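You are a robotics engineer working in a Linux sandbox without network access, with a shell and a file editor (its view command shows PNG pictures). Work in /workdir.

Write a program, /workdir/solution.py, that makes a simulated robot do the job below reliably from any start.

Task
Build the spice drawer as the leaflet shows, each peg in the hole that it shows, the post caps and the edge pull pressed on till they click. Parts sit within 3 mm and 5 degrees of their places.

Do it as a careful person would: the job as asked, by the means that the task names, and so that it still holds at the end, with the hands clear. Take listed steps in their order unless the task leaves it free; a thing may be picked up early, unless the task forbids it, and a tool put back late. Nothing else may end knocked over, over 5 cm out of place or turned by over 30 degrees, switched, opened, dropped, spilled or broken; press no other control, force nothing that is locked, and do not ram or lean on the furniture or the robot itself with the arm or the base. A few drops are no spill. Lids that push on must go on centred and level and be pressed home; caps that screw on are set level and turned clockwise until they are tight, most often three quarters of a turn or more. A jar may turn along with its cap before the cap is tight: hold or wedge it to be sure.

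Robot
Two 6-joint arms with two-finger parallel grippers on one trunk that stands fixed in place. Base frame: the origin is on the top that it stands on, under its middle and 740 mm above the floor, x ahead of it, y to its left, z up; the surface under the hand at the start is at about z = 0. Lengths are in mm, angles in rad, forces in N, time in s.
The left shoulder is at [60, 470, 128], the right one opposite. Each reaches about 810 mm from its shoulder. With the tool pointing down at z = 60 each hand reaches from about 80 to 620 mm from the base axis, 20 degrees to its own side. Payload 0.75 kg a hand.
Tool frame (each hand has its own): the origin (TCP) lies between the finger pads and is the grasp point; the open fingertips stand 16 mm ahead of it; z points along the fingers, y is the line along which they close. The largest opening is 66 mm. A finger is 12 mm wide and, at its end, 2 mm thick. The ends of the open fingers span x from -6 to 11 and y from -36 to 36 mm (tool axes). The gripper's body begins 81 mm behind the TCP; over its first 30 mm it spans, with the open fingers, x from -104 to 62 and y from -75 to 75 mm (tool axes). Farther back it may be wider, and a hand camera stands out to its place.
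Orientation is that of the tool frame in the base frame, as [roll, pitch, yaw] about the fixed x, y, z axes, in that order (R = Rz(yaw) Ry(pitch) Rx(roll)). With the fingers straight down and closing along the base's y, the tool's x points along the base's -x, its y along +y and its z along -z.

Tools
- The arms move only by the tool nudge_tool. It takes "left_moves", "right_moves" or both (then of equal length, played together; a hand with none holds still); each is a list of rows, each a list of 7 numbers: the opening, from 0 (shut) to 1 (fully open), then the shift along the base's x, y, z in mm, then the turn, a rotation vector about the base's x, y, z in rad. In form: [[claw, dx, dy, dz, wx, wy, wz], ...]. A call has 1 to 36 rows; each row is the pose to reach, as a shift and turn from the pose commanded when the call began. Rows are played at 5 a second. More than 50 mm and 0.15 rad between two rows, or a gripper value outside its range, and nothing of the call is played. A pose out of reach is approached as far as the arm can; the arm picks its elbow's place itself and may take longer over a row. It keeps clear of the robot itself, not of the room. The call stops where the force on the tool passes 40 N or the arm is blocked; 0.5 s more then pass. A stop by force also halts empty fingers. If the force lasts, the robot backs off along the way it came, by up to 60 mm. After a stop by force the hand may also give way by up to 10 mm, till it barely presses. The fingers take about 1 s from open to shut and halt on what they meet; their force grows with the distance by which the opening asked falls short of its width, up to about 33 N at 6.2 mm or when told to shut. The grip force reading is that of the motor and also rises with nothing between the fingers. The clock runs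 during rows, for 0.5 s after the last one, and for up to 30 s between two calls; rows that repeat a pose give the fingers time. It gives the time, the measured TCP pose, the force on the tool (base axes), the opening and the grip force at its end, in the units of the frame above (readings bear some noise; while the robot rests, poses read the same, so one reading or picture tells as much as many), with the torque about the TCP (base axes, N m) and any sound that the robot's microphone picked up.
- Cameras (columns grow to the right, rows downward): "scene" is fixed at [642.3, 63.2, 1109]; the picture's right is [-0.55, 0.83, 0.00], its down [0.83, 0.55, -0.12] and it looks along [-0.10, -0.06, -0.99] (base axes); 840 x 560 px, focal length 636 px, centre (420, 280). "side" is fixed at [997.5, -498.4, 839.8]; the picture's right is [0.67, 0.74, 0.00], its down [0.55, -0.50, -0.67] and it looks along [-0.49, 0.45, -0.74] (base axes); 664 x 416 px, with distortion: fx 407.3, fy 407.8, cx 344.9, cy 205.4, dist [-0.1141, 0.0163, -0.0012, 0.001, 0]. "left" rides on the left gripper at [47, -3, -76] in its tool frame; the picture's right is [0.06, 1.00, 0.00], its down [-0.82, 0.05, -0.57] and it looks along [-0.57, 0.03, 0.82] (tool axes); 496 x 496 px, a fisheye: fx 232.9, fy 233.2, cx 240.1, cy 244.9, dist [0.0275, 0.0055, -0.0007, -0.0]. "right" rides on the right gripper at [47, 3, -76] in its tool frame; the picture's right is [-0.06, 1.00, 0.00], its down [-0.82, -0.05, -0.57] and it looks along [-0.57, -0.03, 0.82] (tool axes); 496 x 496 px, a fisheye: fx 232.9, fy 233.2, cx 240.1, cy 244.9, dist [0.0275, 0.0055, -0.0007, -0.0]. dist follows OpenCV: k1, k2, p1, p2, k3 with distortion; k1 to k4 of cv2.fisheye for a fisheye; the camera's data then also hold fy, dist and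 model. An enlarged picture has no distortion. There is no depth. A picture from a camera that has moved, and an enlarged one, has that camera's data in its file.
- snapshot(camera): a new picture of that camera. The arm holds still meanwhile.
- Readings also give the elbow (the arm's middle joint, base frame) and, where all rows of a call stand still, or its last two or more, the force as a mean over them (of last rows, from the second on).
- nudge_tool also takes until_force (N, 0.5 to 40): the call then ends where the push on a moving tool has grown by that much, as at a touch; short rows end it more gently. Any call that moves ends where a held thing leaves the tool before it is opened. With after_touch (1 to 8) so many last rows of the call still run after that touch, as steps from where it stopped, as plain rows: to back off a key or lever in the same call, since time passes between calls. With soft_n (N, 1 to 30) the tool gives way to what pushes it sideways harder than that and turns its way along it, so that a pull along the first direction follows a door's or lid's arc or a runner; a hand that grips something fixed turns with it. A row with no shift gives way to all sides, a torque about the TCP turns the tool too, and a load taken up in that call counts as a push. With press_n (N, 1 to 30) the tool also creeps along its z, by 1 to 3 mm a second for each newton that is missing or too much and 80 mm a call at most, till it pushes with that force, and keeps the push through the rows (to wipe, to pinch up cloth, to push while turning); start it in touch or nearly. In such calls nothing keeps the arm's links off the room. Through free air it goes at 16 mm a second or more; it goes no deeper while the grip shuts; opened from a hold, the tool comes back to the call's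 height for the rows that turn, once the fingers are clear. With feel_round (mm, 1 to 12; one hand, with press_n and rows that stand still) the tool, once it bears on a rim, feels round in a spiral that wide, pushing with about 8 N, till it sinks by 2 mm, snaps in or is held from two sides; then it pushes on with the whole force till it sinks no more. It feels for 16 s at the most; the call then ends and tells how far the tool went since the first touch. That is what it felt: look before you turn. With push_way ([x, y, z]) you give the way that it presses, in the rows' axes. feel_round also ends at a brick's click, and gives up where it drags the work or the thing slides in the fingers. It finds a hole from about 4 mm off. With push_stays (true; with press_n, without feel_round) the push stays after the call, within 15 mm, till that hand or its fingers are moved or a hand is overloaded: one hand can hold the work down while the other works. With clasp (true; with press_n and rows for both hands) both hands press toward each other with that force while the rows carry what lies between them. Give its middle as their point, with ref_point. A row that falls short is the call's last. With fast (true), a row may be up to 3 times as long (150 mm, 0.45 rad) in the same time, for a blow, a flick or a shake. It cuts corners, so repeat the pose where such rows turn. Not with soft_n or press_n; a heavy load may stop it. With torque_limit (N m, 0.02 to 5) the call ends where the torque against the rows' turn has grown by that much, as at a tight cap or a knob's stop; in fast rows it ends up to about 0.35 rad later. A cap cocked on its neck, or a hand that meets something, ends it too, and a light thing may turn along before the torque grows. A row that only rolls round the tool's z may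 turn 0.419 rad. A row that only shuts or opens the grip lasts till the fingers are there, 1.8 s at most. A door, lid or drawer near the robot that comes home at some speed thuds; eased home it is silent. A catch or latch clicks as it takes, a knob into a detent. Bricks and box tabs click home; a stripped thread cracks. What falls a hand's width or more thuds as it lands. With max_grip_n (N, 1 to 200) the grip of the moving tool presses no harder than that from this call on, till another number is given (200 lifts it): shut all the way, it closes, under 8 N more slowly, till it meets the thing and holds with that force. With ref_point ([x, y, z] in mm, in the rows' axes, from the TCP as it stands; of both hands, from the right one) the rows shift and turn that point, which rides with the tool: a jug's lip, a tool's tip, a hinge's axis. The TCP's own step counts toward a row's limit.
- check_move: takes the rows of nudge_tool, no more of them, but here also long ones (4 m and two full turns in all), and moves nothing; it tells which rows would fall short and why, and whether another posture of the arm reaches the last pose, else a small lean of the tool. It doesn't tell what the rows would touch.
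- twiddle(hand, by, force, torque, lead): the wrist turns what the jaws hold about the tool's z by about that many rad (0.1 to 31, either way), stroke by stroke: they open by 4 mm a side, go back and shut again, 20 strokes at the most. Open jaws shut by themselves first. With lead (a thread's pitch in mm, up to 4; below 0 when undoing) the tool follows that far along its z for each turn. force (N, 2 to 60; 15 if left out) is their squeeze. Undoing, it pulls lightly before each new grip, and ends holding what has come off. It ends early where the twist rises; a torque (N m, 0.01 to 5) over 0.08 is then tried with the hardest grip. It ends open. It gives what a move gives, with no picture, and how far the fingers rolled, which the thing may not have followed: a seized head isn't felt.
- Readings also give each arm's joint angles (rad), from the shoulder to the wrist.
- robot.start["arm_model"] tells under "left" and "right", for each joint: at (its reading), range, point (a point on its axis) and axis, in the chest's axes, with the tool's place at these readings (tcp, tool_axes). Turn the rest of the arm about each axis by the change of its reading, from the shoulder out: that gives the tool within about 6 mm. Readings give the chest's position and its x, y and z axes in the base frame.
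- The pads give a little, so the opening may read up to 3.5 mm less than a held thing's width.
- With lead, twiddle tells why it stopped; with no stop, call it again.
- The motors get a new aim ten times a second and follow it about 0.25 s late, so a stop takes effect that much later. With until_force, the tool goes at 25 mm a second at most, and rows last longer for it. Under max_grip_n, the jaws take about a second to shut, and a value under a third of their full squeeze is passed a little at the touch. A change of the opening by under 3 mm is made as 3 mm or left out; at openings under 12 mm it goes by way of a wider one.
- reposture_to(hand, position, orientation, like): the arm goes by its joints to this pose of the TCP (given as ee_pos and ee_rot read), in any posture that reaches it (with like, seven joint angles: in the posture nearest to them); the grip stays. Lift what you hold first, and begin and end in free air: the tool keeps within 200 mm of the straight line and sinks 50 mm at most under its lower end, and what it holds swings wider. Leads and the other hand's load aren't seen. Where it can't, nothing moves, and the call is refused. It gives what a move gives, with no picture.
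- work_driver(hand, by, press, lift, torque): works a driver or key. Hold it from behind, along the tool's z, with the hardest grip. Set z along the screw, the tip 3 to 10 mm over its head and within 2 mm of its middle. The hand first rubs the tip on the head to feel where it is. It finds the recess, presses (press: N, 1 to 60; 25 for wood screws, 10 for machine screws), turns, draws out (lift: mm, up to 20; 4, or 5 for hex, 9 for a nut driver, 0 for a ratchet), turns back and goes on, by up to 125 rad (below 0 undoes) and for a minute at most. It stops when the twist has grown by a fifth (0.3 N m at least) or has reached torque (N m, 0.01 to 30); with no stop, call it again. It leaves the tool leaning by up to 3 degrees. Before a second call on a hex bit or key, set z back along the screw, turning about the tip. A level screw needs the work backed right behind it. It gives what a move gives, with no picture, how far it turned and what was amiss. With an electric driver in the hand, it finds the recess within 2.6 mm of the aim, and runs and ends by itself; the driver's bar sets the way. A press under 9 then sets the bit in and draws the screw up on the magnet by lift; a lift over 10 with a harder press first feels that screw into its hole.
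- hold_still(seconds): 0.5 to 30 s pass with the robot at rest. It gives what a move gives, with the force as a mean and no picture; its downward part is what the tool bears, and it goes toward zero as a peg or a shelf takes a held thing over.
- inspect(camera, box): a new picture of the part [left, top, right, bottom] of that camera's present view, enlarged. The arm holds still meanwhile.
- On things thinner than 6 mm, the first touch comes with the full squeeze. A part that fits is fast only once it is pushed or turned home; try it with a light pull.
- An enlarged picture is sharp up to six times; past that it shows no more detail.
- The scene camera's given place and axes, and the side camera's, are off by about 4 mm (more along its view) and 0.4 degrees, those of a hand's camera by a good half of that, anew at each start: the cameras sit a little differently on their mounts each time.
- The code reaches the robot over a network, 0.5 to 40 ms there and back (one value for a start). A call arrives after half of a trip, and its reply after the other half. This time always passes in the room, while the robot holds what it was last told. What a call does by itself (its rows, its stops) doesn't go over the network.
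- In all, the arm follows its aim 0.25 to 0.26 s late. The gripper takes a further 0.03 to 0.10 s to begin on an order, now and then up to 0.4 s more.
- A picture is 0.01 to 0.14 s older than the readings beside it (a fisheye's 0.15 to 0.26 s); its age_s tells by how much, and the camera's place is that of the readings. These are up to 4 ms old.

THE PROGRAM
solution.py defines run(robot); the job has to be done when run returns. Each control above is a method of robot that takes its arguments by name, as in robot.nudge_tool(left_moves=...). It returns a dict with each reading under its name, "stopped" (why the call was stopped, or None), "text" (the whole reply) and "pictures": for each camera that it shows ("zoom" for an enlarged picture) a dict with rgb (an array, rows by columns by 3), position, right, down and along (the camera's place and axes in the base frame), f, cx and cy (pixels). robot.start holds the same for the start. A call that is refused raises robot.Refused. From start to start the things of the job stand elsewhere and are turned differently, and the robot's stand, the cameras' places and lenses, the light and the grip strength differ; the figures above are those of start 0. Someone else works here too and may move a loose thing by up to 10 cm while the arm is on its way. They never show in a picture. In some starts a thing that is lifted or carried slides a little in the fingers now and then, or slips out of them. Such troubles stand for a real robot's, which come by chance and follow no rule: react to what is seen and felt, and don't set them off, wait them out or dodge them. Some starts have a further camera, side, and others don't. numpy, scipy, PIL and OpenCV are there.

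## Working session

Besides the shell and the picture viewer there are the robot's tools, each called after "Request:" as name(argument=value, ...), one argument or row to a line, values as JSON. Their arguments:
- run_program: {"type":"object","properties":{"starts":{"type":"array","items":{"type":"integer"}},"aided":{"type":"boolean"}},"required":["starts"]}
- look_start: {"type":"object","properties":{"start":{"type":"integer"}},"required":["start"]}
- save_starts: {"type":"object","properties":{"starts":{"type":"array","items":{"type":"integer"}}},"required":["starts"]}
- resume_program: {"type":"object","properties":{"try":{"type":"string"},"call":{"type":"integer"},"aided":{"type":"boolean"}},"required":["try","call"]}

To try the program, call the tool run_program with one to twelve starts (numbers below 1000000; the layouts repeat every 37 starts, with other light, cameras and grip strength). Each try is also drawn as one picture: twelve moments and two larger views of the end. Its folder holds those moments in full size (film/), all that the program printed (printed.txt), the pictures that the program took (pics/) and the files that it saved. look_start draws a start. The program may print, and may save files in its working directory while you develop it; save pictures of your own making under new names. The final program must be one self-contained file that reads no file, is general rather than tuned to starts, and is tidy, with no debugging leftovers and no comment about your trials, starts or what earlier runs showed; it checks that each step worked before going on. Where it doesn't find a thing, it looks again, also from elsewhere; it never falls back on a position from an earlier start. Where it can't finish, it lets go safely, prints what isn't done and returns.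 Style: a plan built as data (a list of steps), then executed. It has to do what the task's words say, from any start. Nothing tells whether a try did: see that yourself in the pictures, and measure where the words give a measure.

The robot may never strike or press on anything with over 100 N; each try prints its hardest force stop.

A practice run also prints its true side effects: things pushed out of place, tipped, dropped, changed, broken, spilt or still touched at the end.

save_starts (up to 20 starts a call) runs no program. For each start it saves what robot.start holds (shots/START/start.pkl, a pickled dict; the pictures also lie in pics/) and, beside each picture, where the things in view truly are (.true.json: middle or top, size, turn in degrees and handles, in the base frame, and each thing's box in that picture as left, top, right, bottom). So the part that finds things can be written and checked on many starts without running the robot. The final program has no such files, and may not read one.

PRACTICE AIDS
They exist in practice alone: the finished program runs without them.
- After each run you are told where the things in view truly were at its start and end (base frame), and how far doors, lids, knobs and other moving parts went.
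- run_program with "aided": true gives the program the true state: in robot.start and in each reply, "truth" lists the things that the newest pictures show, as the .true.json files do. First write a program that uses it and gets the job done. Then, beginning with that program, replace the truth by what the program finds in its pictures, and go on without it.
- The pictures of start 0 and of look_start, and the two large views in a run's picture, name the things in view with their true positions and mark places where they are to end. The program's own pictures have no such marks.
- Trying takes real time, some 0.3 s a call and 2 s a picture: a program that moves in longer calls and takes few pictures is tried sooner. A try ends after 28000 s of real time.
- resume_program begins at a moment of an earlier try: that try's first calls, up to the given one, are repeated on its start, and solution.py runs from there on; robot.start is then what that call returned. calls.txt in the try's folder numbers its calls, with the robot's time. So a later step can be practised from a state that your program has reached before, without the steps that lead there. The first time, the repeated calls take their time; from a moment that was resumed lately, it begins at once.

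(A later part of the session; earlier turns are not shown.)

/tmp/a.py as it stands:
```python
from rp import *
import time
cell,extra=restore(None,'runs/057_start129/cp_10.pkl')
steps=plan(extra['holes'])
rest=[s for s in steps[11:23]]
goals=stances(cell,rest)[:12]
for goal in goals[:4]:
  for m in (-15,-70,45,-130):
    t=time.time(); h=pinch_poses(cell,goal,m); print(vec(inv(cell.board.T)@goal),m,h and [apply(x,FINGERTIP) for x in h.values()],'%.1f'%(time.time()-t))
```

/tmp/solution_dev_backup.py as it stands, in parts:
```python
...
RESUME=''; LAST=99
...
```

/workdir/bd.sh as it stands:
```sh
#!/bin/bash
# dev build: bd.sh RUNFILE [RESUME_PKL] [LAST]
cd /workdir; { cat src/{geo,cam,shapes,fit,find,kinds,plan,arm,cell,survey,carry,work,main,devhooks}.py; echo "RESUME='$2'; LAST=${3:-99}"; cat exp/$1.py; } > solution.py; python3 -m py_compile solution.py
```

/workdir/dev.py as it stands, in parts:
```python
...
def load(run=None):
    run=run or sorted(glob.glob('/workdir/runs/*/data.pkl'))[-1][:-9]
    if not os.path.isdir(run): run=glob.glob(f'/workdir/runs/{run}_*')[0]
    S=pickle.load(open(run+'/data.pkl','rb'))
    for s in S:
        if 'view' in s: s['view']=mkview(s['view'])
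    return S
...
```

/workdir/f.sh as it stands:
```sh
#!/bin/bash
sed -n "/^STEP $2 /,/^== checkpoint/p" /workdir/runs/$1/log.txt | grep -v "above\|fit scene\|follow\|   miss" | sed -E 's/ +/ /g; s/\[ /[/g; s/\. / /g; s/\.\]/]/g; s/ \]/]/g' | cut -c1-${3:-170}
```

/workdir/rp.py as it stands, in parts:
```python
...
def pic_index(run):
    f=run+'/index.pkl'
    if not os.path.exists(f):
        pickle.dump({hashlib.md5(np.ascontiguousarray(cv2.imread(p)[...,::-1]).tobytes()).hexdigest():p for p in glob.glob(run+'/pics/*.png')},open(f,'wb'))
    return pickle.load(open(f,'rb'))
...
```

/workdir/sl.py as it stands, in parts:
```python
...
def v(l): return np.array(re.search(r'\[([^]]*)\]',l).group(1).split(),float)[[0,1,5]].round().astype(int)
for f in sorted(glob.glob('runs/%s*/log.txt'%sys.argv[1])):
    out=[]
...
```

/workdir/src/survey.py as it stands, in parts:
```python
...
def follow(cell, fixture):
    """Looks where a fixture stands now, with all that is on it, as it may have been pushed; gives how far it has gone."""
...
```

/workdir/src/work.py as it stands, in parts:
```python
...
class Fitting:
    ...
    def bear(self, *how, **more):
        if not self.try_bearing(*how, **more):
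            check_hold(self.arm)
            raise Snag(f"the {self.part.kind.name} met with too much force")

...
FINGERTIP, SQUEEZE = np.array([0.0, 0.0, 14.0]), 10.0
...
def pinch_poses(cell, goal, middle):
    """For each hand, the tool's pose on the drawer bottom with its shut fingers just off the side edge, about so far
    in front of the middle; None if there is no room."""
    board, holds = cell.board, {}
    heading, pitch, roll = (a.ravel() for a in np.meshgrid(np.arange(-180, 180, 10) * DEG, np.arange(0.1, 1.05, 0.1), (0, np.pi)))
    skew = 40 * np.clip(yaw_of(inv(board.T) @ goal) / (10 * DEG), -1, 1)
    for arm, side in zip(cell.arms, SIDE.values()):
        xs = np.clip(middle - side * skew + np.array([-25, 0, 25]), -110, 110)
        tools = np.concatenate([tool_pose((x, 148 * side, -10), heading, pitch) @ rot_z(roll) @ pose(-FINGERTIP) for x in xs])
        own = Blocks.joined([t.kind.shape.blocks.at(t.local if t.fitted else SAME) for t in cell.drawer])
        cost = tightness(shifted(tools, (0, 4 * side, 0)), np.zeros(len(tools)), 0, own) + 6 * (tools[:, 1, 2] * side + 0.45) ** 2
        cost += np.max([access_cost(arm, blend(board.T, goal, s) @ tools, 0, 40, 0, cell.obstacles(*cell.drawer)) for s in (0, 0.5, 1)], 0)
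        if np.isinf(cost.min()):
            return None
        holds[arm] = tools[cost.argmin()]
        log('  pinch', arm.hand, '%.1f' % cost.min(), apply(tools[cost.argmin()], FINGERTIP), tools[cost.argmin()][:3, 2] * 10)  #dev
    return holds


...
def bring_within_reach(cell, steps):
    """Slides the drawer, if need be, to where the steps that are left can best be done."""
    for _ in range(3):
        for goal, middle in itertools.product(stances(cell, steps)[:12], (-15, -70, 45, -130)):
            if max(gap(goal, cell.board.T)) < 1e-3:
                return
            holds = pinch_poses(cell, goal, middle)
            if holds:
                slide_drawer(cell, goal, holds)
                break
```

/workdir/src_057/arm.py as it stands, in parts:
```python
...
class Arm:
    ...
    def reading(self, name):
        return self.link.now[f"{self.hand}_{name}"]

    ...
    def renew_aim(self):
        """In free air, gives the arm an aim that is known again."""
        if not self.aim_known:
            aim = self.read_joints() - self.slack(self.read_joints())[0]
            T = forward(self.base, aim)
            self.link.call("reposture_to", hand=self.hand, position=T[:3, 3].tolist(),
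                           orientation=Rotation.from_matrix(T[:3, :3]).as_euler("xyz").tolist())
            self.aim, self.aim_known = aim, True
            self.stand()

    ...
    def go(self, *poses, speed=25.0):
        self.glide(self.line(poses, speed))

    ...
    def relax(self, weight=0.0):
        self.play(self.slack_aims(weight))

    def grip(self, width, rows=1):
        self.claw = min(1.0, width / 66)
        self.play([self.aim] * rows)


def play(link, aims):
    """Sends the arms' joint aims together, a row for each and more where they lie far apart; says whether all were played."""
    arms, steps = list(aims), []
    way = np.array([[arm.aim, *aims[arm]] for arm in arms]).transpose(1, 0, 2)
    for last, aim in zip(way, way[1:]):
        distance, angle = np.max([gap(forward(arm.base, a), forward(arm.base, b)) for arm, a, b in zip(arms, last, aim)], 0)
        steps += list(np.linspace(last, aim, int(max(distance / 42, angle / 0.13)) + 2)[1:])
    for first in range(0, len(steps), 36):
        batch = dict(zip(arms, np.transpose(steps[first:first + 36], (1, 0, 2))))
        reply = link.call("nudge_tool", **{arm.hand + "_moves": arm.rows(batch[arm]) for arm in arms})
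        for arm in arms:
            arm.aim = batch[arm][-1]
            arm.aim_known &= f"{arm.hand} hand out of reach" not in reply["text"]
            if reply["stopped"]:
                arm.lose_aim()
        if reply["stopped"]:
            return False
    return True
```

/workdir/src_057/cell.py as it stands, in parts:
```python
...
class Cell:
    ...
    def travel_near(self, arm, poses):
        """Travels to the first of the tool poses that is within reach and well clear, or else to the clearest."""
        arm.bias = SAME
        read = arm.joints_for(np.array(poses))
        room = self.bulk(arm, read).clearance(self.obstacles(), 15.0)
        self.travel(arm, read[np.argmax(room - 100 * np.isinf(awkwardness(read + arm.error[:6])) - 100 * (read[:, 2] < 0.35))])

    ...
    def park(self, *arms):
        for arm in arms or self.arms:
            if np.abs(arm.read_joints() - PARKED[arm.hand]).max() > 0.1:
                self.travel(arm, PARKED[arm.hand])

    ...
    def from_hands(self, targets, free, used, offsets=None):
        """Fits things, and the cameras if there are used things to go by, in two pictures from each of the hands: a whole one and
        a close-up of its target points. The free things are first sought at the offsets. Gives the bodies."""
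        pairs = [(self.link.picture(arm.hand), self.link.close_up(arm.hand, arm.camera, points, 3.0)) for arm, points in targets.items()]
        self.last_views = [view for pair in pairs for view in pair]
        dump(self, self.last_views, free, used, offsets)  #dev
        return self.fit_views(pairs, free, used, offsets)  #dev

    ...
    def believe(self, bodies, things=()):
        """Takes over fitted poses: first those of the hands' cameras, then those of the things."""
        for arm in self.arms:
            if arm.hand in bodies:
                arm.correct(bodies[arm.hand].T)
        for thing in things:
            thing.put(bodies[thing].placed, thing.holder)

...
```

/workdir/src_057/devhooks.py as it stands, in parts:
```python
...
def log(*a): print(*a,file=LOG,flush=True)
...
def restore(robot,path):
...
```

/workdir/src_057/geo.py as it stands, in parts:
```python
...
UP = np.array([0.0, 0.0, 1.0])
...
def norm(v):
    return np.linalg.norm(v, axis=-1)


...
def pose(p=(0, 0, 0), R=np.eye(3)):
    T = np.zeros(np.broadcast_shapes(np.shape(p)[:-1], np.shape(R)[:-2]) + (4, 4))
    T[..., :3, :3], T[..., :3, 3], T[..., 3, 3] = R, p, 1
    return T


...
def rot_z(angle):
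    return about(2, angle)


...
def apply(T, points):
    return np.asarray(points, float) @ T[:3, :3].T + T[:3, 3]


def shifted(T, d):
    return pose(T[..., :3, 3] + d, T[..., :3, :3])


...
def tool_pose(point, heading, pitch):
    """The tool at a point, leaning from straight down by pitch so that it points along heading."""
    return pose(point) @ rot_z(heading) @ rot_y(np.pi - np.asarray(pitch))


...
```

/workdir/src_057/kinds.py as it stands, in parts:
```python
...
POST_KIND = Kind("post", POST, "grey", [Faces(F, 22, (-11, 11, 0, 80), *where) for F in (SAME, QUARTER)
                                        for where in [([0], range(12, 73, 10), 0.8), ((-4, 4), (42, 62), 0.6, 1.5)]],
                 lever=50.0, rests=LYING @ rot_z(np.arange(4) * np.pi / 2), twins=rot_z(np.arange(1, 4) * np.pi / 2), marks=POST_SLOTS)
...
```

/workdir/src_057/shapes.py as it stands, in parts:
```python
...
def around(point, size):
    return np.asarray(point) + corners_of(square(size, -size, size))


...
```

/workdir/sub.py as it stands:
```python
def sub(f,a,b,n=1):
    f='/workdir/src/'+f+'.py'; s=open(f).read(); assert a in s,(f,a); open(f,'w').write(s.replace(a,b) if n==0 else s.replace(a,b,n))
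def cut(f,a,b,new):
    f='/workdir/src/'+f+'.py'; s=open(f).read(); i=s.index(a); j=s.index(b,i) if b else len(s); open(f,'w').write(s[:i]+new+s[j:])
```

```bash
cd /workdir && cat > exp/topdrag.py <<'E'

def run(robot):
    try:
        cell,extra=restore(robot,RESUME); board=cell.board; arm=cell.arms[0]
        for N,pitch in ((5,0.3),(12,0.3),(20,0.3),(12,0.8)):
            point=apply(board.T,(0,8,0)); tool=tool_pose(point,-0.9,pitch)@pose(-np.array([0,0,16.]))
            arm.grip(0); cell.travel_near(arm,[shifted(tool,UP*60)])
            cell.believe(cell.from_hands({arm: around(point, 60)}, {}, cell.drawer))
            arm.go(shifted(tool,UP*8),speed=8)
            tip=np.array([0,0,16.])
            arm.bear([tool],-UP*N,tip,speed=2)
            log('down',apply(arm.T,tip)-point,np.array(arm.reading('wrist_force')))
            arm.bear([shifted(tool,(0,-15,0))],-UP*N+np.array([0,-0.6*N,0]),tip,speed=2)
            log('drag',apply(arm.T,tip)-point,np.array(arm.reading('wrist_force')))
            arm.relax(); arm.go(shifted(arm.T,UP*30),speed=6); cell.park()
            follow(cell,board)
    except Exception: log(traceback.format_exc()); print(traceback.format_exc()[-300:])
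E
./bd.sh topdrag /workdir/runs/057_start129/cp_02.pkl
```

```text
(no output)
```

Request:
resume_program(
  try="057_start129",
  call=166,
)

```text
start 129: the program ran to its end; ended at 394 s after 44 calls; force stops 0; side effects: none; picture: runs/058_start129/film.png
truly, at the start (base frame, mm): drawer bottom middle [478.0, -45.0, 11.0], turned 88.0 degrees; corner post middle [410.0, 194.0, 52.0], turned 90.0 degrees; corner post middle [410.0, 248.0, 52.0], turned 90.0 degrees; corner post middle [410.0, 302.0, 52.0], turned 90.0 degrees; corner post middle [410.0, 356.0, 52.0], turned 90.0 degrees; jar peg middle [628.0, -83.0, 34.0], turned -65.0 degrees; jar peg middle [480.0, 248.0, 41.0], turned 90.0 degrees; jar peg middle [480.0, 302.0, 41.0], turned 90.0 degrees; jar peg middle [682.0, 263.0, 34.0], turned -118.0 degrees; short divider middle [625.0, -410.0, 36.0], turned 90.0 degrees; short divider middle [625.0, -260.0, 36.0], turned 90.0 degrees; long divider middle [572.0, -335.0, 36.0], turned 90.0 degrees; plain side panel middle [525.0, -335.0, 44.0], turned 90.0 degrees; ribbed side panel middle [477.0, -335.0, 44.0], turned 90.0 degrees; back panel middle [427.0, -335.0, 44.0], turned 90.0 degrees; oak front panel middle [314.0, -393.0, 35.0], turned -67.0 degrees
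truly, at the end (base frame, mm): drawer bottom middle [475.0, 14.0, 11.0], turned 88.0 degrees; corner post middle [410.0, 194.0, 52.0], turned 90.0 degrees; corner post middle [410.0, 248.0, 52.0], turned 90.0 degrees; corner post middle [410.0, 302.0, 52.0], turned 90.0 degrees; corner post middle [410.0, 356.0, 52.0], turned 90.0 degrees; jar peg middle [628.0, -83.0, 34.0], turned -65.0 degrees; jar peg middle [480.0, 248.0, 41.0], turned 90.0 degrees; jar peg middle [480.0, 302.0, 41.0], turned 90.0 degrees; jar peg middle [682.0, 263.0, 34.0], turned -118.0 degrees; short divider middle [625.0, -410.0, 36.0], turned 90.0 degrees; short divider middle [625.0, -260.0, 36.0], turned 90.0 degrees; long divider middle [572.0, -335.0, 36.0], turned 90.0 degrees; plain side panel middle [525.0, -335.0, 44.0], turned 90.0 degrees; ribbed side panel middle [477.0, -335.0, 44.0], turned 90.0 degrees; back panel middle [427.0, -335.0, 44.0], turned 90.0 degrees; oak front panel middle [314.0, -393.0, 35.0], turned -67.0 degrees
```

```bash
cd /workdir && cut -c1-200 runs/058_start129/log.txt | grep -v "^  #" | head -30
```

```text
   miss l [-3.5  0.4 -1.6] [-3. -5. 14. -3. -0. -6.]
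down [1.5 1.5 3.2] [-0.3  1.4 13.5]
drag [ -1.9 -18.9   3.2] [-2.1  7.4  6.7]
  follow drawer bottom 0.90 [ 0.  0. -0. -0. -0.  0.] from home [-4.6 58.9 -0.  -0.  -0.  -0.2]
down [-1.5  0.5  3.2] [ 0.6 -1.2 17.4]
drag [ -9.8 -28.1   3.1] [ 0.5  8.1 14.3]
  follow drawer bottom 0.90 [ 0. -0. -0. -0. -0. -0.] from home [-4.6 58.9 -0.  -0.  -0.  -0.2]
down [0.1 1.5 3.6] [ 0.7 -0.9 26.1]
drag [-20.6 -40.4   3.6] [ 1.6 11.  19.8]
  follow drawer bottom 0.91 [-0.  -0.1 -0.  -0.  -0.   0. ] from home [-4.6 58.8 -0.  -0.  -0.  -0.2]
down [-2.  -0.5  6.9] [ 0.7  0.5 19.7]
drag [-33.  -46.6   6.8] [-0.8  1.8 14.7]
  follow drawer bottom 0.91 [ 0. -0. -0. -0. -0.  0.] from home [-4.6 58.8 -0.  -0.  -0.  -0.2]
```

```bash
cd /workdir && cat > /tmp/e.py <<'E'
from sub import *
sub('work','''    """For each hand, the tool's pose on the drawer bottom with its shut fingers just off the side edge, about so far
    in front of the middle; None if there is no room."""''','''    """For each hand, the tool's pose on the drawer bottom with its shut fingers just off the side edge, or the foot of a post there,
    about so far in front of the middle; None if there is no room."""''')
sub('work','''        tools = np.concatenate([tool_pose((x, 148 * side, -10), heading, pitch) @ rot_z(roll) @ pose(-FINGERTIP) for x in xs])
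''','''        feet = [t.local[0, 3] for t in cell.drawer if t.kind is POST_KIND and norm(t.local[:2, 3] - (xs[1], 128 * side)) < 30]
        spots = [(x, 148 * side, -10) for x in xs] + [(x, 148 * side, 7) for x in feet]
        tools = np.concatenate([tool_pose(spot, heading, pitch) @ rot_z(roll) @ pose(-FINGERTIP) for spot in spots])
''')
sub('work',''' + 6 * (tools[:, 1, 2] * side + 0.45) ** 2
''',''' + 6 * (tools[:, 1, 2] * side + 0.45) ** 2
        cost += 3 * (apply(tools, FINGERTIP)[:, 2] > 0)
''')
E
./py /tmp/e.py; grep -n "^def apply" -A4 src/geo.py; ./py /tmp/a.py 2>&1 | tail -40; tail -12 /tmp/devlog.txt
```

```text
76:def apply(T, points):
77-    return np.asarray(points, float) @ T[:3, :3].T + T[:3, 3]
78-
79-
80-def shifted(T, d):
Traceback (most recent call last):
  File "/tmp/a.py", line 9, in <module>
    t=time.time(); h=pinch_poses(cell,goal,m); print(vec(inv(cell.board.T)@goal),m,h and [apply(x,FINGERTIP) for x in h.values()],'%.1f'%(time.time()-t))
                     ~~~~~~~~~~~^^^^^^^^^^^^^
  File "/workdir/src/work.py", line 450, in pinch_poses
    cost += 3 * (apply(tools, FINGERTIP)[:, 2] > 0)
                 ~~~~~^^^^^^^^^^^^^^^^^^
  File "/workdir/src/geo.py", line 77, in apply
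    return np.asarray(points, float) @ T[:3, :3].T + T[:3, 3]
           ~~~~~~~~~~~~~~~~~~~~~~~~~~~~~~~~~~~~~~~~^~~~~~~~~~
ValueError: operands could not be broadcast together with shapes (4,3) (3,4) 
  stance [-24.7 -72.   -0.    0.    0.   -8.8] 6.9 room 9.4 as is 53.4
```

```bash
cd /workdir && cat > /tmp/e.py <<'E'
from sub import *
sub('work','''        cost += 3 * (apply(tools, FINGERTIP)[:, 2] > 0)
''','''        cost += 3 * ((tools @ pose(FINGERTIP))[:, 2, 3] > 0)
''')
E
./py /tmp/e.py; ./py /tmp/a.py 2>&1 | tail -40; tail -12 /tmp/devlog.txt
```

```text
[-24.7 -72.   -0.    0.    0.   -8.8] -15 None 0.4
[-24.7 -72.   -0.    0.    0.   -8.8] -70 None 0.5
[-24.7 -72.   -0.    0.    0.   -8.8] 45 [array([108., 148.,   7.]), array([ -15.4, -148. ,  -10. ])] 0.9
[-24.7 -72.   -0.    0.    0.   -8.8] -130 [array([-108.,  148.,    7.]), array([-110., -148.,  -10.])] 1.4
[-25.1 -60.    0.    0.    0.   -8.8] -15 None 0.4
[-25.1 -60.    0.    0.    0.   -8.8] -70 None 0.5
[-25.1 -60.    0.    0.    0.   -8.8] 45 [array([108., 148.,   7.]), array([ -15.4, -148. ,  -10. ])] 0.9
[-25.1 -60.    0.    0.    0.   -8.8] -130 [array([-108.,  148.,    7.]), array([-110., -148.,  -10.])] 1.4
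[-15.4 -47.7   0.    0.    0.  -14.8] -15 None 0.4
[-15.4 -47.7   0.    0.    0.  -14.8] -70 None 0.5
[-15.4 -47.7   0.    0.    0.  -14.8] 45 [array([108., 148.,   7.]), array([ -20., -148.,  -10.])] 0.9
[-15.4 -47.7   0.    0.    0.  -14.8] -130 [array([-108.,  148.,    7.]), array([-110., -148.,  -10.])] 1.4
[-15.1 -59.7  -0.    0.    0.  -14.8] -15 None 0.4
[-15.1 -59.7  -0.    0.    0.  -14.8] -70 None 0.5
[-15.1 -59.7  -0.    0.    0.  -14.8] 45 [array([108., 148.,   7.]), array([ -20., -148.,  -10.])] 0.9
[-15.1 -59.7  -0.    0.    0.  -14.8] -130 [array([-108.,  148.,    7.]), array([-110., -148.,  -10.])] 1.4
  pinch left 3.8 [108. 148.   7.] [ 2.8 -4.9 -8.3]
  pinch right 1.8 [ -15.4 -148.   -10. ] [ 2.9  0.5 -9.6]
  pinch left 3.3 [-108.  148.    7.] [ 0.  -3.  -9.6]
  pinch right 1.1 [-110. -148.  -10.] [-1.3  3.7 -9.2]
  pinch left 4.5 [108. 148.   7.] [ 4.3 -3.6 -8.3]
  pinch right 1.5 [ -20. -148.  -10.] [ -0.3   0.9 -10. ]
  pinch left 3.3 [-108.  148.    7.] [ 0.  -3.  -9.6]
  pinch right 2.4 [-110. -148.  -10.] [-1.5  2.6 -9.6]
  pinch left 4.5 [108. 148.   7.] [ 3.6 -6.2 -7. ]
  pinch right 1.6 [ -20. -148.  -10.] [  0.   1. -10.]
  pinch left 3.3 [-108.  148.    7.] [ 0.  -3.  -9.6]
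  pinch right 2.3 [-110. -148.  -10.] [-1.5  2.6 -9.6]
```

```bash
cd /workdir && cat > /tmp/e.py <<'E'
from sub import *
sub('work','''norm(t.local[:2, 3] - (xs[1], 128 * side)) < 30]''','''norm(t.local[:2, 3] - (xs[1], 128 * side)) < 10]''')
sub('work','''(-15, -70, 45, -130)''','''(-15, -70, 45, -150, 150)''')
E
./py /tmp/e.py; ./bd.sh run /workdir/runs/057_start129/cp_10.pkl 11
```

```text
(no output)
```

Request:
resume_program(
  try="057_start129",
  call=620,
)

```text
start 129: the program ran to its end; ended at 1077 s after 33 calls; force stops 0; side effects: none; picture: runs/059_start129/film.png
truly, at the start (base frame, mm): drawer bottom middle [478.0, -45.0, 11.0], turned 88.0 degrees; corner post middle [410.0, 194.0, 52.0], turned 90.0 degrees; corner post middle [410.0, 248.0, 52.0], turned 90.0 degrees; corner post middle [410.0, 302.0, 52.0], turned 90.0 degrees; corner post middle [410.0, 356.0, 52.0], turned 90.0 degrees; jar peg middle [628.0, -83.0, 34.0], turned -65.0 degrees; jar peg middle [480.0, 248.0, 41.0], turned 90.0 degrees; jar peg middle [480.0, 302.0, 41.0], turned 90.0 degrees; jar peg middle [682.0, 263.0, 34.0], turned -118.0 degrees; short divider middle [625.0, -410.0, 36.0], turned 90.0 degrees; short divider middle [625.0, -260.0, 36.0], turned 90.0 degrees; long divider middle [572.0, -335.0, 36.0], turned 90.0 degrees; plain side panel middle [525.0, -335.0, 44.0], turned 90.0 degrees; ribbed side panel middle [477.0, -335.0, 44.0], turned 90.0 degrees; back panel middle [427.0, -335.0, 44.0], turned 90.0 degrees; oak front panel middle [314.0, -393.0, 35.0], turned -67.0 degrees
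truly, at the end (base frame, mm): drawer bottom middle [459.0, -49.0, 11.0], turned 85.0 degrees; corner post middle [577.0, 70.0, 55.0], turned 175.0 degrees; corner post middle [341.0, -168.0, 55.0], turned -5.0 degrees; corner post middle [362.0, 87.0, 55.0], turned -96.0 degrees; corner post middle [557.0, -186.0, 55.0], turned 85.0 degrees; jar peg middle [528.0, -25.0, 44.0], turned 10.0 degrees; jar peg middle [399.0, 20.0, 44.0], turned 88.0 degrees; jar peg middle [440.0, -17.0, 44.0], turned -154.0 degrees; jar peg middle [489.0, 47.0, 44.0], turned 130.0 degrees; short divider middle [625.0, -410.0, 36.0], turned 90.0 degrees; short divider middle [625.0, -260.0, 36.0], turned 90.0 degrees; long divider middle [572.0, -335.0, 36.0], turned 90.0 degrees; plain side panel middle [525.0, -335.0, 44.0], turned 90.0 degrees; ribbed side panel middle [477.0, -335.0, 44.0], turned 90.0 degrees; back panel middle [427.0, -335.0, 44.0], turned 90.0 degrees; oak front panel middle [314.0, -393.0, 35.0], turned -67.0 degrees
reached 11
```

```bash
cd /workdir && ls runs/057_start126/film; ls runs/057_start126/pics | tail -12; head -20 caps2.py | cut -c1-200; for r in runs/057_start1*; do echo $r $(grep -c "heard: snap\|heard: click" $r/log.txt) $(grep "seat cap\|seat edge" $r/log.txt | sed 's/.*\[//; s/\]//' | awk '{printf "%s ", $3}'); done
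```

```text
00_0s.png
01_55s.png
02_110s.png
03_233s.png
04_438s.png
05_680s.png
06_850s.png
07_1162s.png
08_1587s.png
09_2054s.png
10_2278s.png
11_2539s.png
992_right.json
992_right.png
993_zoom.json
993_zoom.png
994_left.json
994_left.png
995_zoom.json
995_zoom.png
998_right.json
998_right.png
999_zoom.json
999_zoom.png
import sys,time
from rp import *
CAP_KIND.faces=[Faces(SAME,28.5,(-14,14,-8,4),(-6,-4,-2,0,2,4,6),(-2,1,4,5.5),0.25)]; CAP_KIND._grips=None
kind=CAP_KIND
def show(G): return (G@PAD_MIDDLE)[:3,3].round().tolist(),'h%.0f p%.2f r%d'%(np.arctan2(G[1,2],G[0,2])/DEG,np.arccos(-G[2,2]),G[2,0]>0)
G,w,c=kind.grips
# geometric room for a few pairs
def pick(x,z,a,roll): return pose((x,0,z))@rot_y(np.pi-a)@rot_z(roll)@inv(PAD_MIDDLE)
giving,taking=hand_blocks(28.5+9,28.5,3.),hand_blocks(28.5+17,28.5,3.)
for a in (0,15,30):
  for b in (75,82.5,90,105,135):
    best=(-99,)
    for x1,x2,r1,r2,z1,z2 in itertools.product((-4,-2,0,2,4),(-6,0,6),(0,np.pi),(0,np.pi),(4,5.5),(-2,1,4)):
        A,B=pick(x1,z1,a*DEG,r1),QUARTER@pick(x2,z2,b*DEG,r2); T=inv(A)@B
        r=taking.at(np.array([T,T@at(0,0,-30),at(0,0,30)@T])).clearance(giving).min()
        best=max(best,(float(round(r,1)),x1,x2,r1>0,r2>0,z1,z2)) if z2>0 and x1==0 else best
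    print(a,b,best)
sys.exit()
e=grips_at(arm,kind,cell.board.T@st.release,st.rise,RELEASE_SPREAD,cell.obstacles(),kind.blindness()); e.cost+=st.strain(arm,cell.board.T,e.G)
p=np.arccos(-G[:,2,2]).round(2); m=e.cost.min(0)
runs/057_start126 5 1. 1.4 0.8 0.9 -0.4
runs/057_start127 5 1.2 1.2 1.3 1.1 -0.2
runs/057_start128 5 0.6 1.4 0.8 1.3 0.8
runs/057_start129 0
runs/057_start130 5 1.1 1. 1.3 0.8 -0.3
runs/057_start131 4 1. 1. 0.8 1.
runs/057_start132 5 1. 1.3 0.8 0.7 -0.
runs/057_start133 5 1.1 1.3 1. 1.2 -0.3
runs/057_start134 5 1.2 1.3 1.2 0.9 0.1
runs/057_start135 5 0.8 1.3 1.3 0.8 -0.
runs/057_start136 5 0.9 1.1 0.9 1. -0.3
runs/057_start137 5 1.1 1.1 0.8 1. -0.6
```

```bash
cd /workdir && cat > endm.py <<'E'
import sys,glob,os,cv2,numpy as np,re
ims=[]
for r in sorted(glob.glob('runs/%s*'%sys.argv[1])):
    calls=[l.split() for l in open(r+'/calls.txt') if l[0].isdigit()]
    last=max(int(c[0]) for c in calls if c[-1] in('nudge_tool','reposture_to'))
    z=sorted((int(os.path.basename(p).split('_')[0]),p) for p in glob.glob(r+'/pics/*_zoom.png'))
    z=[p for n,p in z if n>last] or [z[-1][1]]
    im=cv2.imread(z[0]); s=400/max(im.shape[:2]); im=cv2.resize(im,None,fx=s,fy=s,interpolation=cv2.INTER_AREA)
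    im=(255*(im/255.)**.75).astype(np.uint8)
    im=np.pad(im,((0,400-im.shape[0]),(0,400-im.shape[1]),(0,0))); cv2.putText(im,r.split('start')[1],(5,20),0,.7,(0,0,255),2); ims.append(im)
ims+=[ims[0]*0]*(-len(ims)%4)
cv2.imwrite('v/end.jpg',np.vstack([np.hstack(ims[i:i+4]) for i in range(0,len(ims),4)]),[1,88])
E
./py endm.py 057
```

```text
(no output)
```

View /workdir/v/end.jpg

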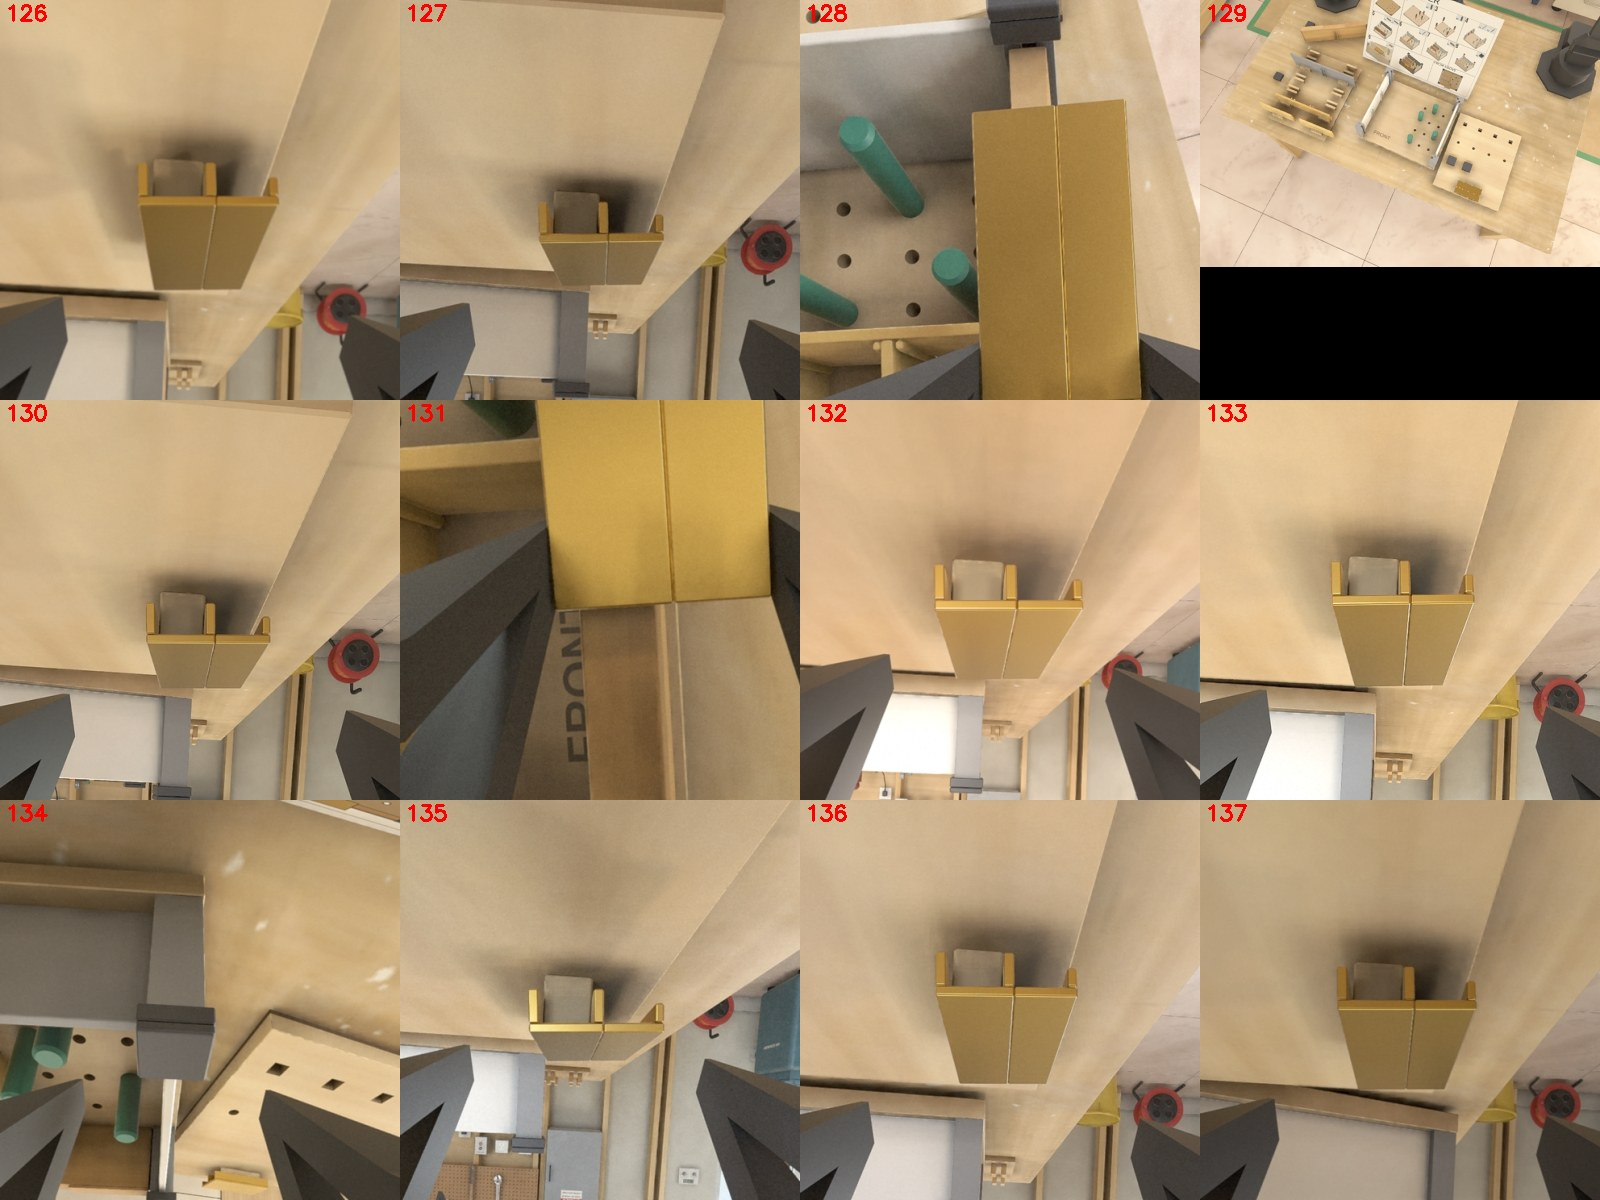

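```bash
cd /workdir && ls runs/057_start126/pics | grep png | sort -n | tail -3; tail -3 runs/057_start126/calls.txt; ./py -c "
import cv2
print(cv2.imread('runs/057_start126/film.png').shape, cv2.imread('runs/057_start126/film/11_2539s.png').shape)" 2>&1 | tail -1; ls runs/057_start126/seen | tail -4; du -sh runs; df -h /workdir | tail -1
```

```text
1720_zoom.png
1721_zoom.png
1722_zoom.png
1653 2537.7 s inspect
1654 2538.2 s inspect
1655 2538.6 s inspect
(1000, 1280, 3) (400, 640, 3)
319.jpg
320.jpg
321.jpg
322.jpg
23G	runs
/dev/vda        252G   24G   58G  30% /
```

View /workdir/runs/057_start126/film.png

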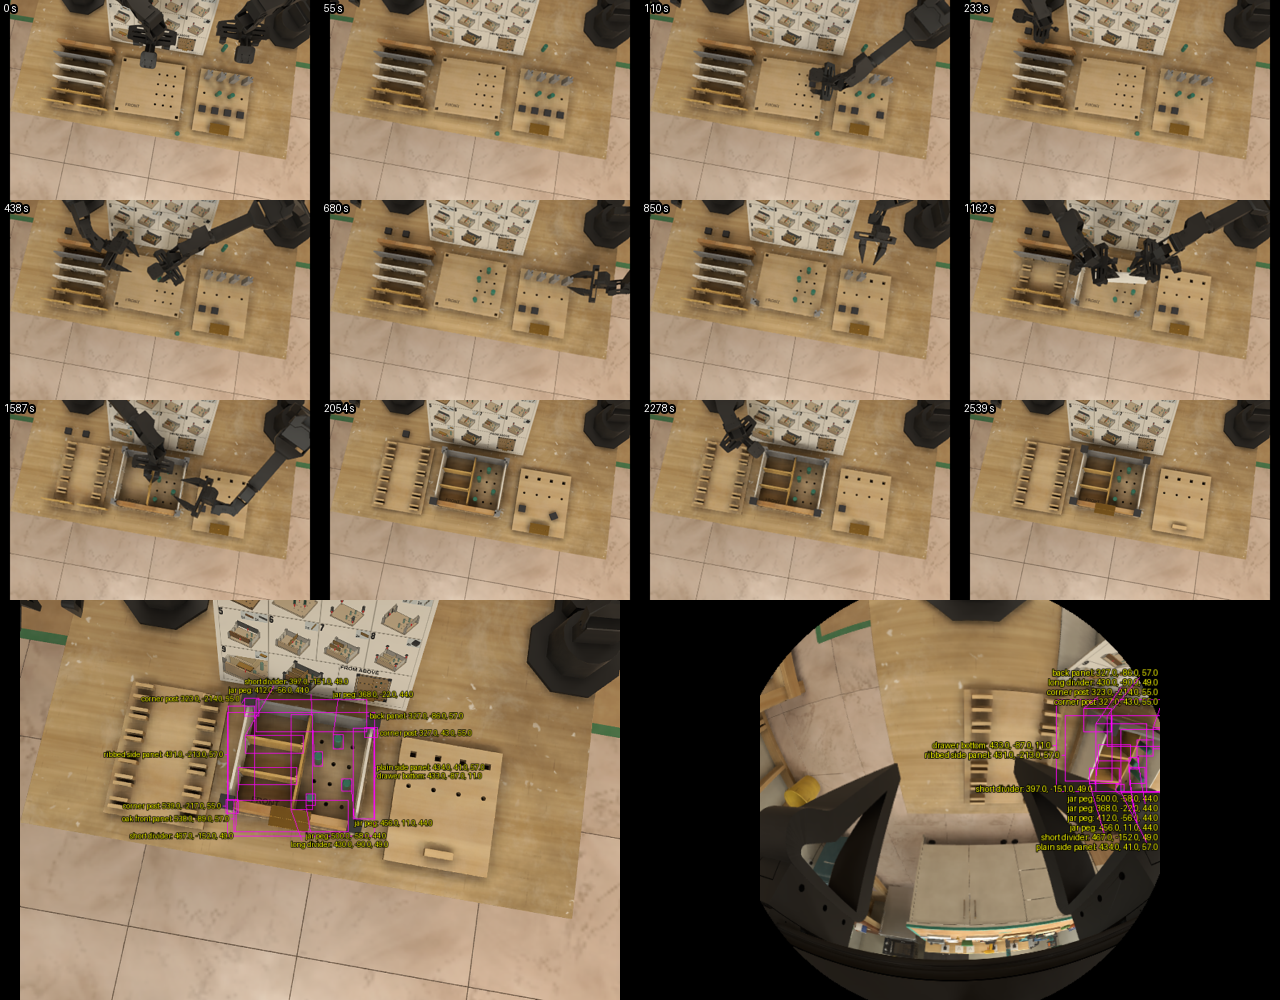

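```bash
cd /workdir && cat > endm.py <<'E'
import sys,glob,os,cv2,numpy as np,json
ims=[]
for r in sorted(p for a in sys.argv[1:] for p in glob.glob('runs/%s*'%a)):
    z=sorted((int(os.path.basename(p).split('_')[0]),p) for p in glob.glob(r+'/pics/*.png'))
    tail=[]
    for n,p in z[::-1]:
        if json.load(open(p[:-3]+'json'))['position'][2]<800: break
        if 'zoom' in p: tail.append(p)
    im=cv2.imread(tail[-1] if tail else z[-1][1]); s=400/max(im.shape[:2]); im=cv2.resize(im,None,fx=s,fy=s,interpolation=cv2.INTER_AREA)
    im=(255*(im/255.)**.75).astype(np.uint8)
    im=np.pad(im,((0,400-im.shape[0]),(0,400-im.shape[1]),(0,0))); cv2.putText(im,r.split('start')[1],(5,20),0,.7,(0,0,255),2); ims.append(im)
ims+=[ims[0]*0]*(-len(ims)%4)
cv2.imwrite('v/end.jpg',np.vstack([np.hstack(ims[i:i+4]) for i in range(0,len(ims),4)]),[1,88])
E
./py endm.py 057
```

```text
(no output)
```

View /workdir/v/end.jpg

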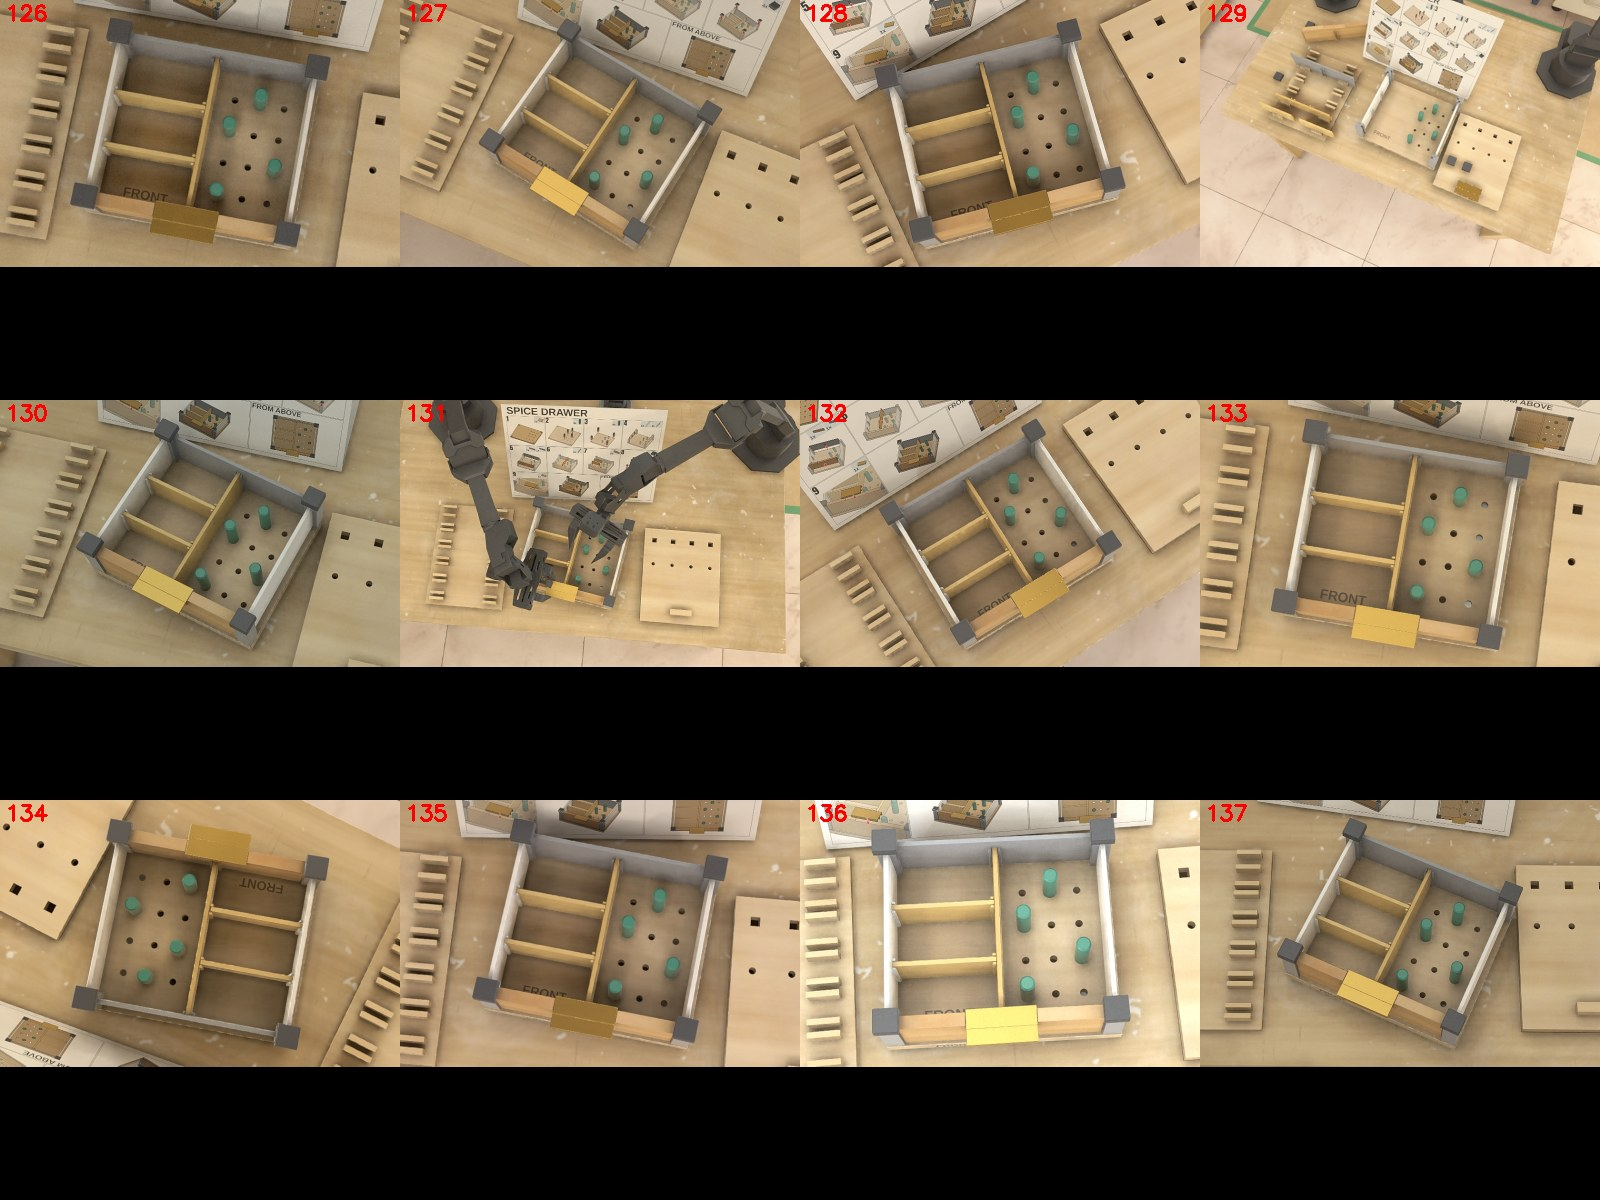

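```bash
cd /workdir && sed -i 's/400-im.shape\[0\]/280-min(280,im.shape[0])/; s/im=np.pad(im,/im=np.pad(im[:280],/' endm.py; ./f.sh 057_start137 15 200 2>&1 | grep -v "lined\|felt\|look \|lower\|held back\|miss" | head -50 | cut -c1-220
```

```text
STEP 15 the long divider at (-2, 0) on the drawer bottom
 route 4.1 [578.2 -338.3 9] [('r', array([3.3, -0 , 38.2]), 'h0 p0.52 r1'), ('l', array([65.3, -0 , 53.2]), 'h180 p0.52 r0')]
 #212 hand r drawer 0.72/84 long 0.82/493 [0.2 0 0 0.1 0 0] err[3.8 -3.1 0] camr [1.3 -0.1 -2.7 0 -0.2 0]
 #213 hand r drawer 0.79/66 long 0.77/529 [0.1 -0 0 -0 0 -0] err[3.8 -3 0] camr [0 -0.5 -1 -0.1 -0.1 -0.1]
 closed r 4.8 off [1.8 0.7 -2.1 0 0.2 -0.1] F 32.5
 #214 hand l long 0.61/425 [-0.1 -0.5 -0.3 -0.8 -0.1 -0] err[-9.4 -12.3 25.6]
 #215 hand l long 0.57/446 [-0 -0 -0.1 -0.5 -0 -0.2] err[-9.3 -12.1 26.2]
 closed l 0.0 off [0.8 -0.1 -1.3 -0.3 0.2 -0] F 24.7
TROUBLE the fingers didn't close on the long divider call 1159
 #216 at the trouble
 watch 4.3 [108.3 188 42.6] y [0.9 0.2 0.3]
 #225 hand r l long 0.44/741 [-5.2 -0.5 -11.7 0 -1.7 0] err[-2.9 -3.8 17.9]
TROUBLE the long divider can't be made out in the fingers call 1180
 #226 at the trouble
 watch 3.9 [108.3 188 42.6] y [0.9 0.2 0.3]
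 #235 hand r l long 0.34/774 [0.5 -0.6 -0.4 0.3 0.5 0] err[-4.6 -14.5 30.7]
TROUBLE the long divider can't be made out in the fingers call 1214
 #236 at the trouble
 route 4.5 [460 -499 -0] [('r', array([-4.1, -0 , 38.8]), 'h0 p0.39 r1'), ('l', array([69.2, 0 , 50.5]), 'h180 p0.65 r1')]
 #245 hand r drawer 0.78/8 long 0.74/482 [0.4 0.1 -0 -0 0 -0] err[7.6 -4.6 -0] camr [-1.9 0.4 -2.5 -0.3 0.7 0.2]
 #246 hand r long 0.68/522 [-0.4 -0.2 0 0 -0 -0] err[8 -4.3 -0] camr [1.1 1 -0.1 0.2 -0.4 -0.1]
 closed r 5.2 off [-0.7 -1.1 -0.3 -0.1 0.1 0] F 32.6
 #247 hand l long 0.77/514 [-1 -1.2 -0.7 -1.6 -0.1 1.3] err[2.7 -7.3 -3.4]
 #248 hand l long 0.73/479 [-0.2 0.2 0.3 -0.1 -0 -0.1] err[3.7 -8.1 -2.1]
 closed l 4.8 off [-0.9 -0.3 1.2 0.1 -0.3 0] F 32.8
 watch 2.6 [-54.4 -198.3 86.6] y [-0.4 -0.9 0]
 #249 hand l r drawer 0.76/183 long 0.77/1129 [3.2 0 3.9 0.2 0.1 -0.3] err[4.2 -3.6 1.2] caml [-1.1 -1.6 -0.3 -0.2 -0.1 -0.2] camr [-1 0.7 0.9 -0 0 0.1]
 #250 hand l r drawer 0.77/80 long 0.76/705 [-0.3 0.1 0.1 0 -0.3 -0.2] err[4 -3.9 1] caml [0.8 0.6 0 0.3 -0.2 -0] camr [0.8 -0.7 0.1 -0.1 -0.1 -0.1]
 #251 hand l r drawer 0.76/81 long 0.78/704 [0 0.1 0 0.1 -0 -0.2] err[4.3 -3 1] caml [0.3 0.1 0.1 0 -0 -0] camr [0 0.2 0 0 -0 -0]
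 #252 hand l r drawer 0.77/129 long 0.73/1141 [-0 0 -0.4 0.1 0.2 -0.3] err[4.7 -3.6 0.5] caml [-0.3 -0.8 -0 -0.3 0.1 -0] camr [-1.3 -1.4 0.2 -0.1 0.2 0]
 #253 hand l r drawer 0.78/132 long 0.75/1139 [-0.1 0.1 -0.2 0.1 -0 -0.3] err[5 -3.7 0.7] caml [-0 -0.7 -0.3 -0.1 0.1 0.1] camr [-0.4 -0.1 0.5 0.1 0.1 0.1]
 #254 hand l r drawer 0.75/81 long 0.77/699 [0.1 0.1 0.4 0.1 -0.4 -0.3] err[4 -3.8 0.9] caml [-0 0.4 0.3 0.3 -0.1 0] camr [1.5 1.1 -0.3 0.2 -0.3 -0.1]
 #255 hand l r drawer 0.73/81 long 0.78/697 [0 0.1 0.2 0.1 -0.1 -0.3] err[3.9 -2.9 1] caml [0.3 -0.2 0.1 -0 -0 0] camr [-0.3 0.3 -0.1 0 0 0]
 #256 hand l r drawer 0.75/79 long 0.77/698 [0 0.1 -0 0 0.1 -0.3] err[3.6 -2.8 0.2] caml [-0.4 -0.4 0 -0 0.1 -0] camr [0.4 0.3 -0.1 0 -0.1 -0]
 #257 hand l r drawer 0.77/127 long 0.74/1134 [0.6 0.1 -0.7 0 0.5 -0.3] err[3.4 -3.2 0.8] caml [0.1 -1 0 -0.2 0 -0.1] camr [0.1 0.1 0.1 0.1 -0 -0]
 #258 hand l r drawer 0.77/125 long 0.73/1122 [0.2 0.1 0.1 0.1 0.2 -0.2] err[3.2 -2.7 1.6] caml [0 0.2 -0.3 -0 0 0] camr [0.4 0.1 -0 0 -0 -0.1]
 #259 hand l r drawer 0.74/74 long 0.74/687 [-0.3 0.1 0.3 0.1 -0.4 -0.1] err[3.7 -3.3 0.3] caml [0.3 0.6 0.1 0.1 -0.1 0.1] camr [-0 -0 0.1 0 -0.1 -0]
 lowest 10 [-1.3 0.1 -3.9 -0.1 -0.5 0.1]
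 #260 hand l r drawer 0.75/52 long 0.73/643 [0.3 0.1 0.3 -0.2 0.2 -0.2] err[3.3 -2.4 0.7] caml [0.1 -0.8 -0.2 -0.4 -0.1 0] camr [-0.5 -0.8 -0.9 -0.5 0.1 0.1]
 #261 hand l r drawer 0.72/114 long 0.80/917 [-0.1 0.1 1.2 0.7 -0.3 0.2] err[3.2 -3.2 1.3] caml [-0.7 0.9 0.2 0.3 0.2 -0.1] camr [-0.7 -0.2 -0 -0.1 0 0.2]
 seat long divider 0.80/917 [-0.1 0.1 1.2 0.7 -0.3 0.2]
== checkpoint 16 call 1350 robot time 2040.6 real 3517 cpu 422
```

```bash
cd /workdir && grep -h "TROUBLE\|SNAG" runs/057*/log.txt runs/05[0-5]*/log.txt | sed 's/ call.*//' | sort | uniq -c | sort -rn | head -40
```

```text
     19 SNAG the edge pull didn't slip over its seat
      9 TROUBLE there is no way to get the oak front panel to its place
      7 TROUBLE there is no way to get the edge pull to its place
      7 TROUBLE the drawer bottom slipped from between the fingertips
      7 TROUBLE the cap isn't where it was
      6 TROUBLE there is no way to get the peg to its place
      6 TROUBLE the edge pull didn't slip over its seat
      5 TROUBLE things aren't where they were
      5 TROUBLE there is no way to get the cap to its place
      4 TROUBLE the oak front panel can't be fitted as it lies in the fingers
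      3 SNAG the edge pull didn't go home
      2 TROUBLE the peg didn't stay in its place
      2 TROUBLE the oak front panel lies the other way round
      2 TROUBLE the long divider can't be made out in the fingers
      2 TROUBLE the left arm fell short
      2 TROUBLE the cap is the other way round in the fingers
      2 SNAG the cap didn't slip over its seat
      1 TROUBLE the short divider isn't where it was
      1 TROUBLE the oak front panel isn't where it was
      1 TROUBLE the oak front panel is the other way round in the fingers
      1 TROUBLE the oak front panel can't be made out for the hand-over
      1 TROUBLE the long divider can't be fitted as it lies in the fingers
      1 TROUBLE the fingers didn't close on the long divider
      1 TROUBLE the edge pull isn't where it was
      1 TROUBLE the edge pull didn't stay in its place
      1 TROUBLE the edge pull didn't go home
      1 TROUBLE the edge pull can't be fitted as it lies in the fingers
      1 TROUBLE a move of the right arm was cut short (stopped in row 30 (right hand): the held thing left the tool; the commanded pose is now the measured one)
      1 SNAG the cap didn't go home
```

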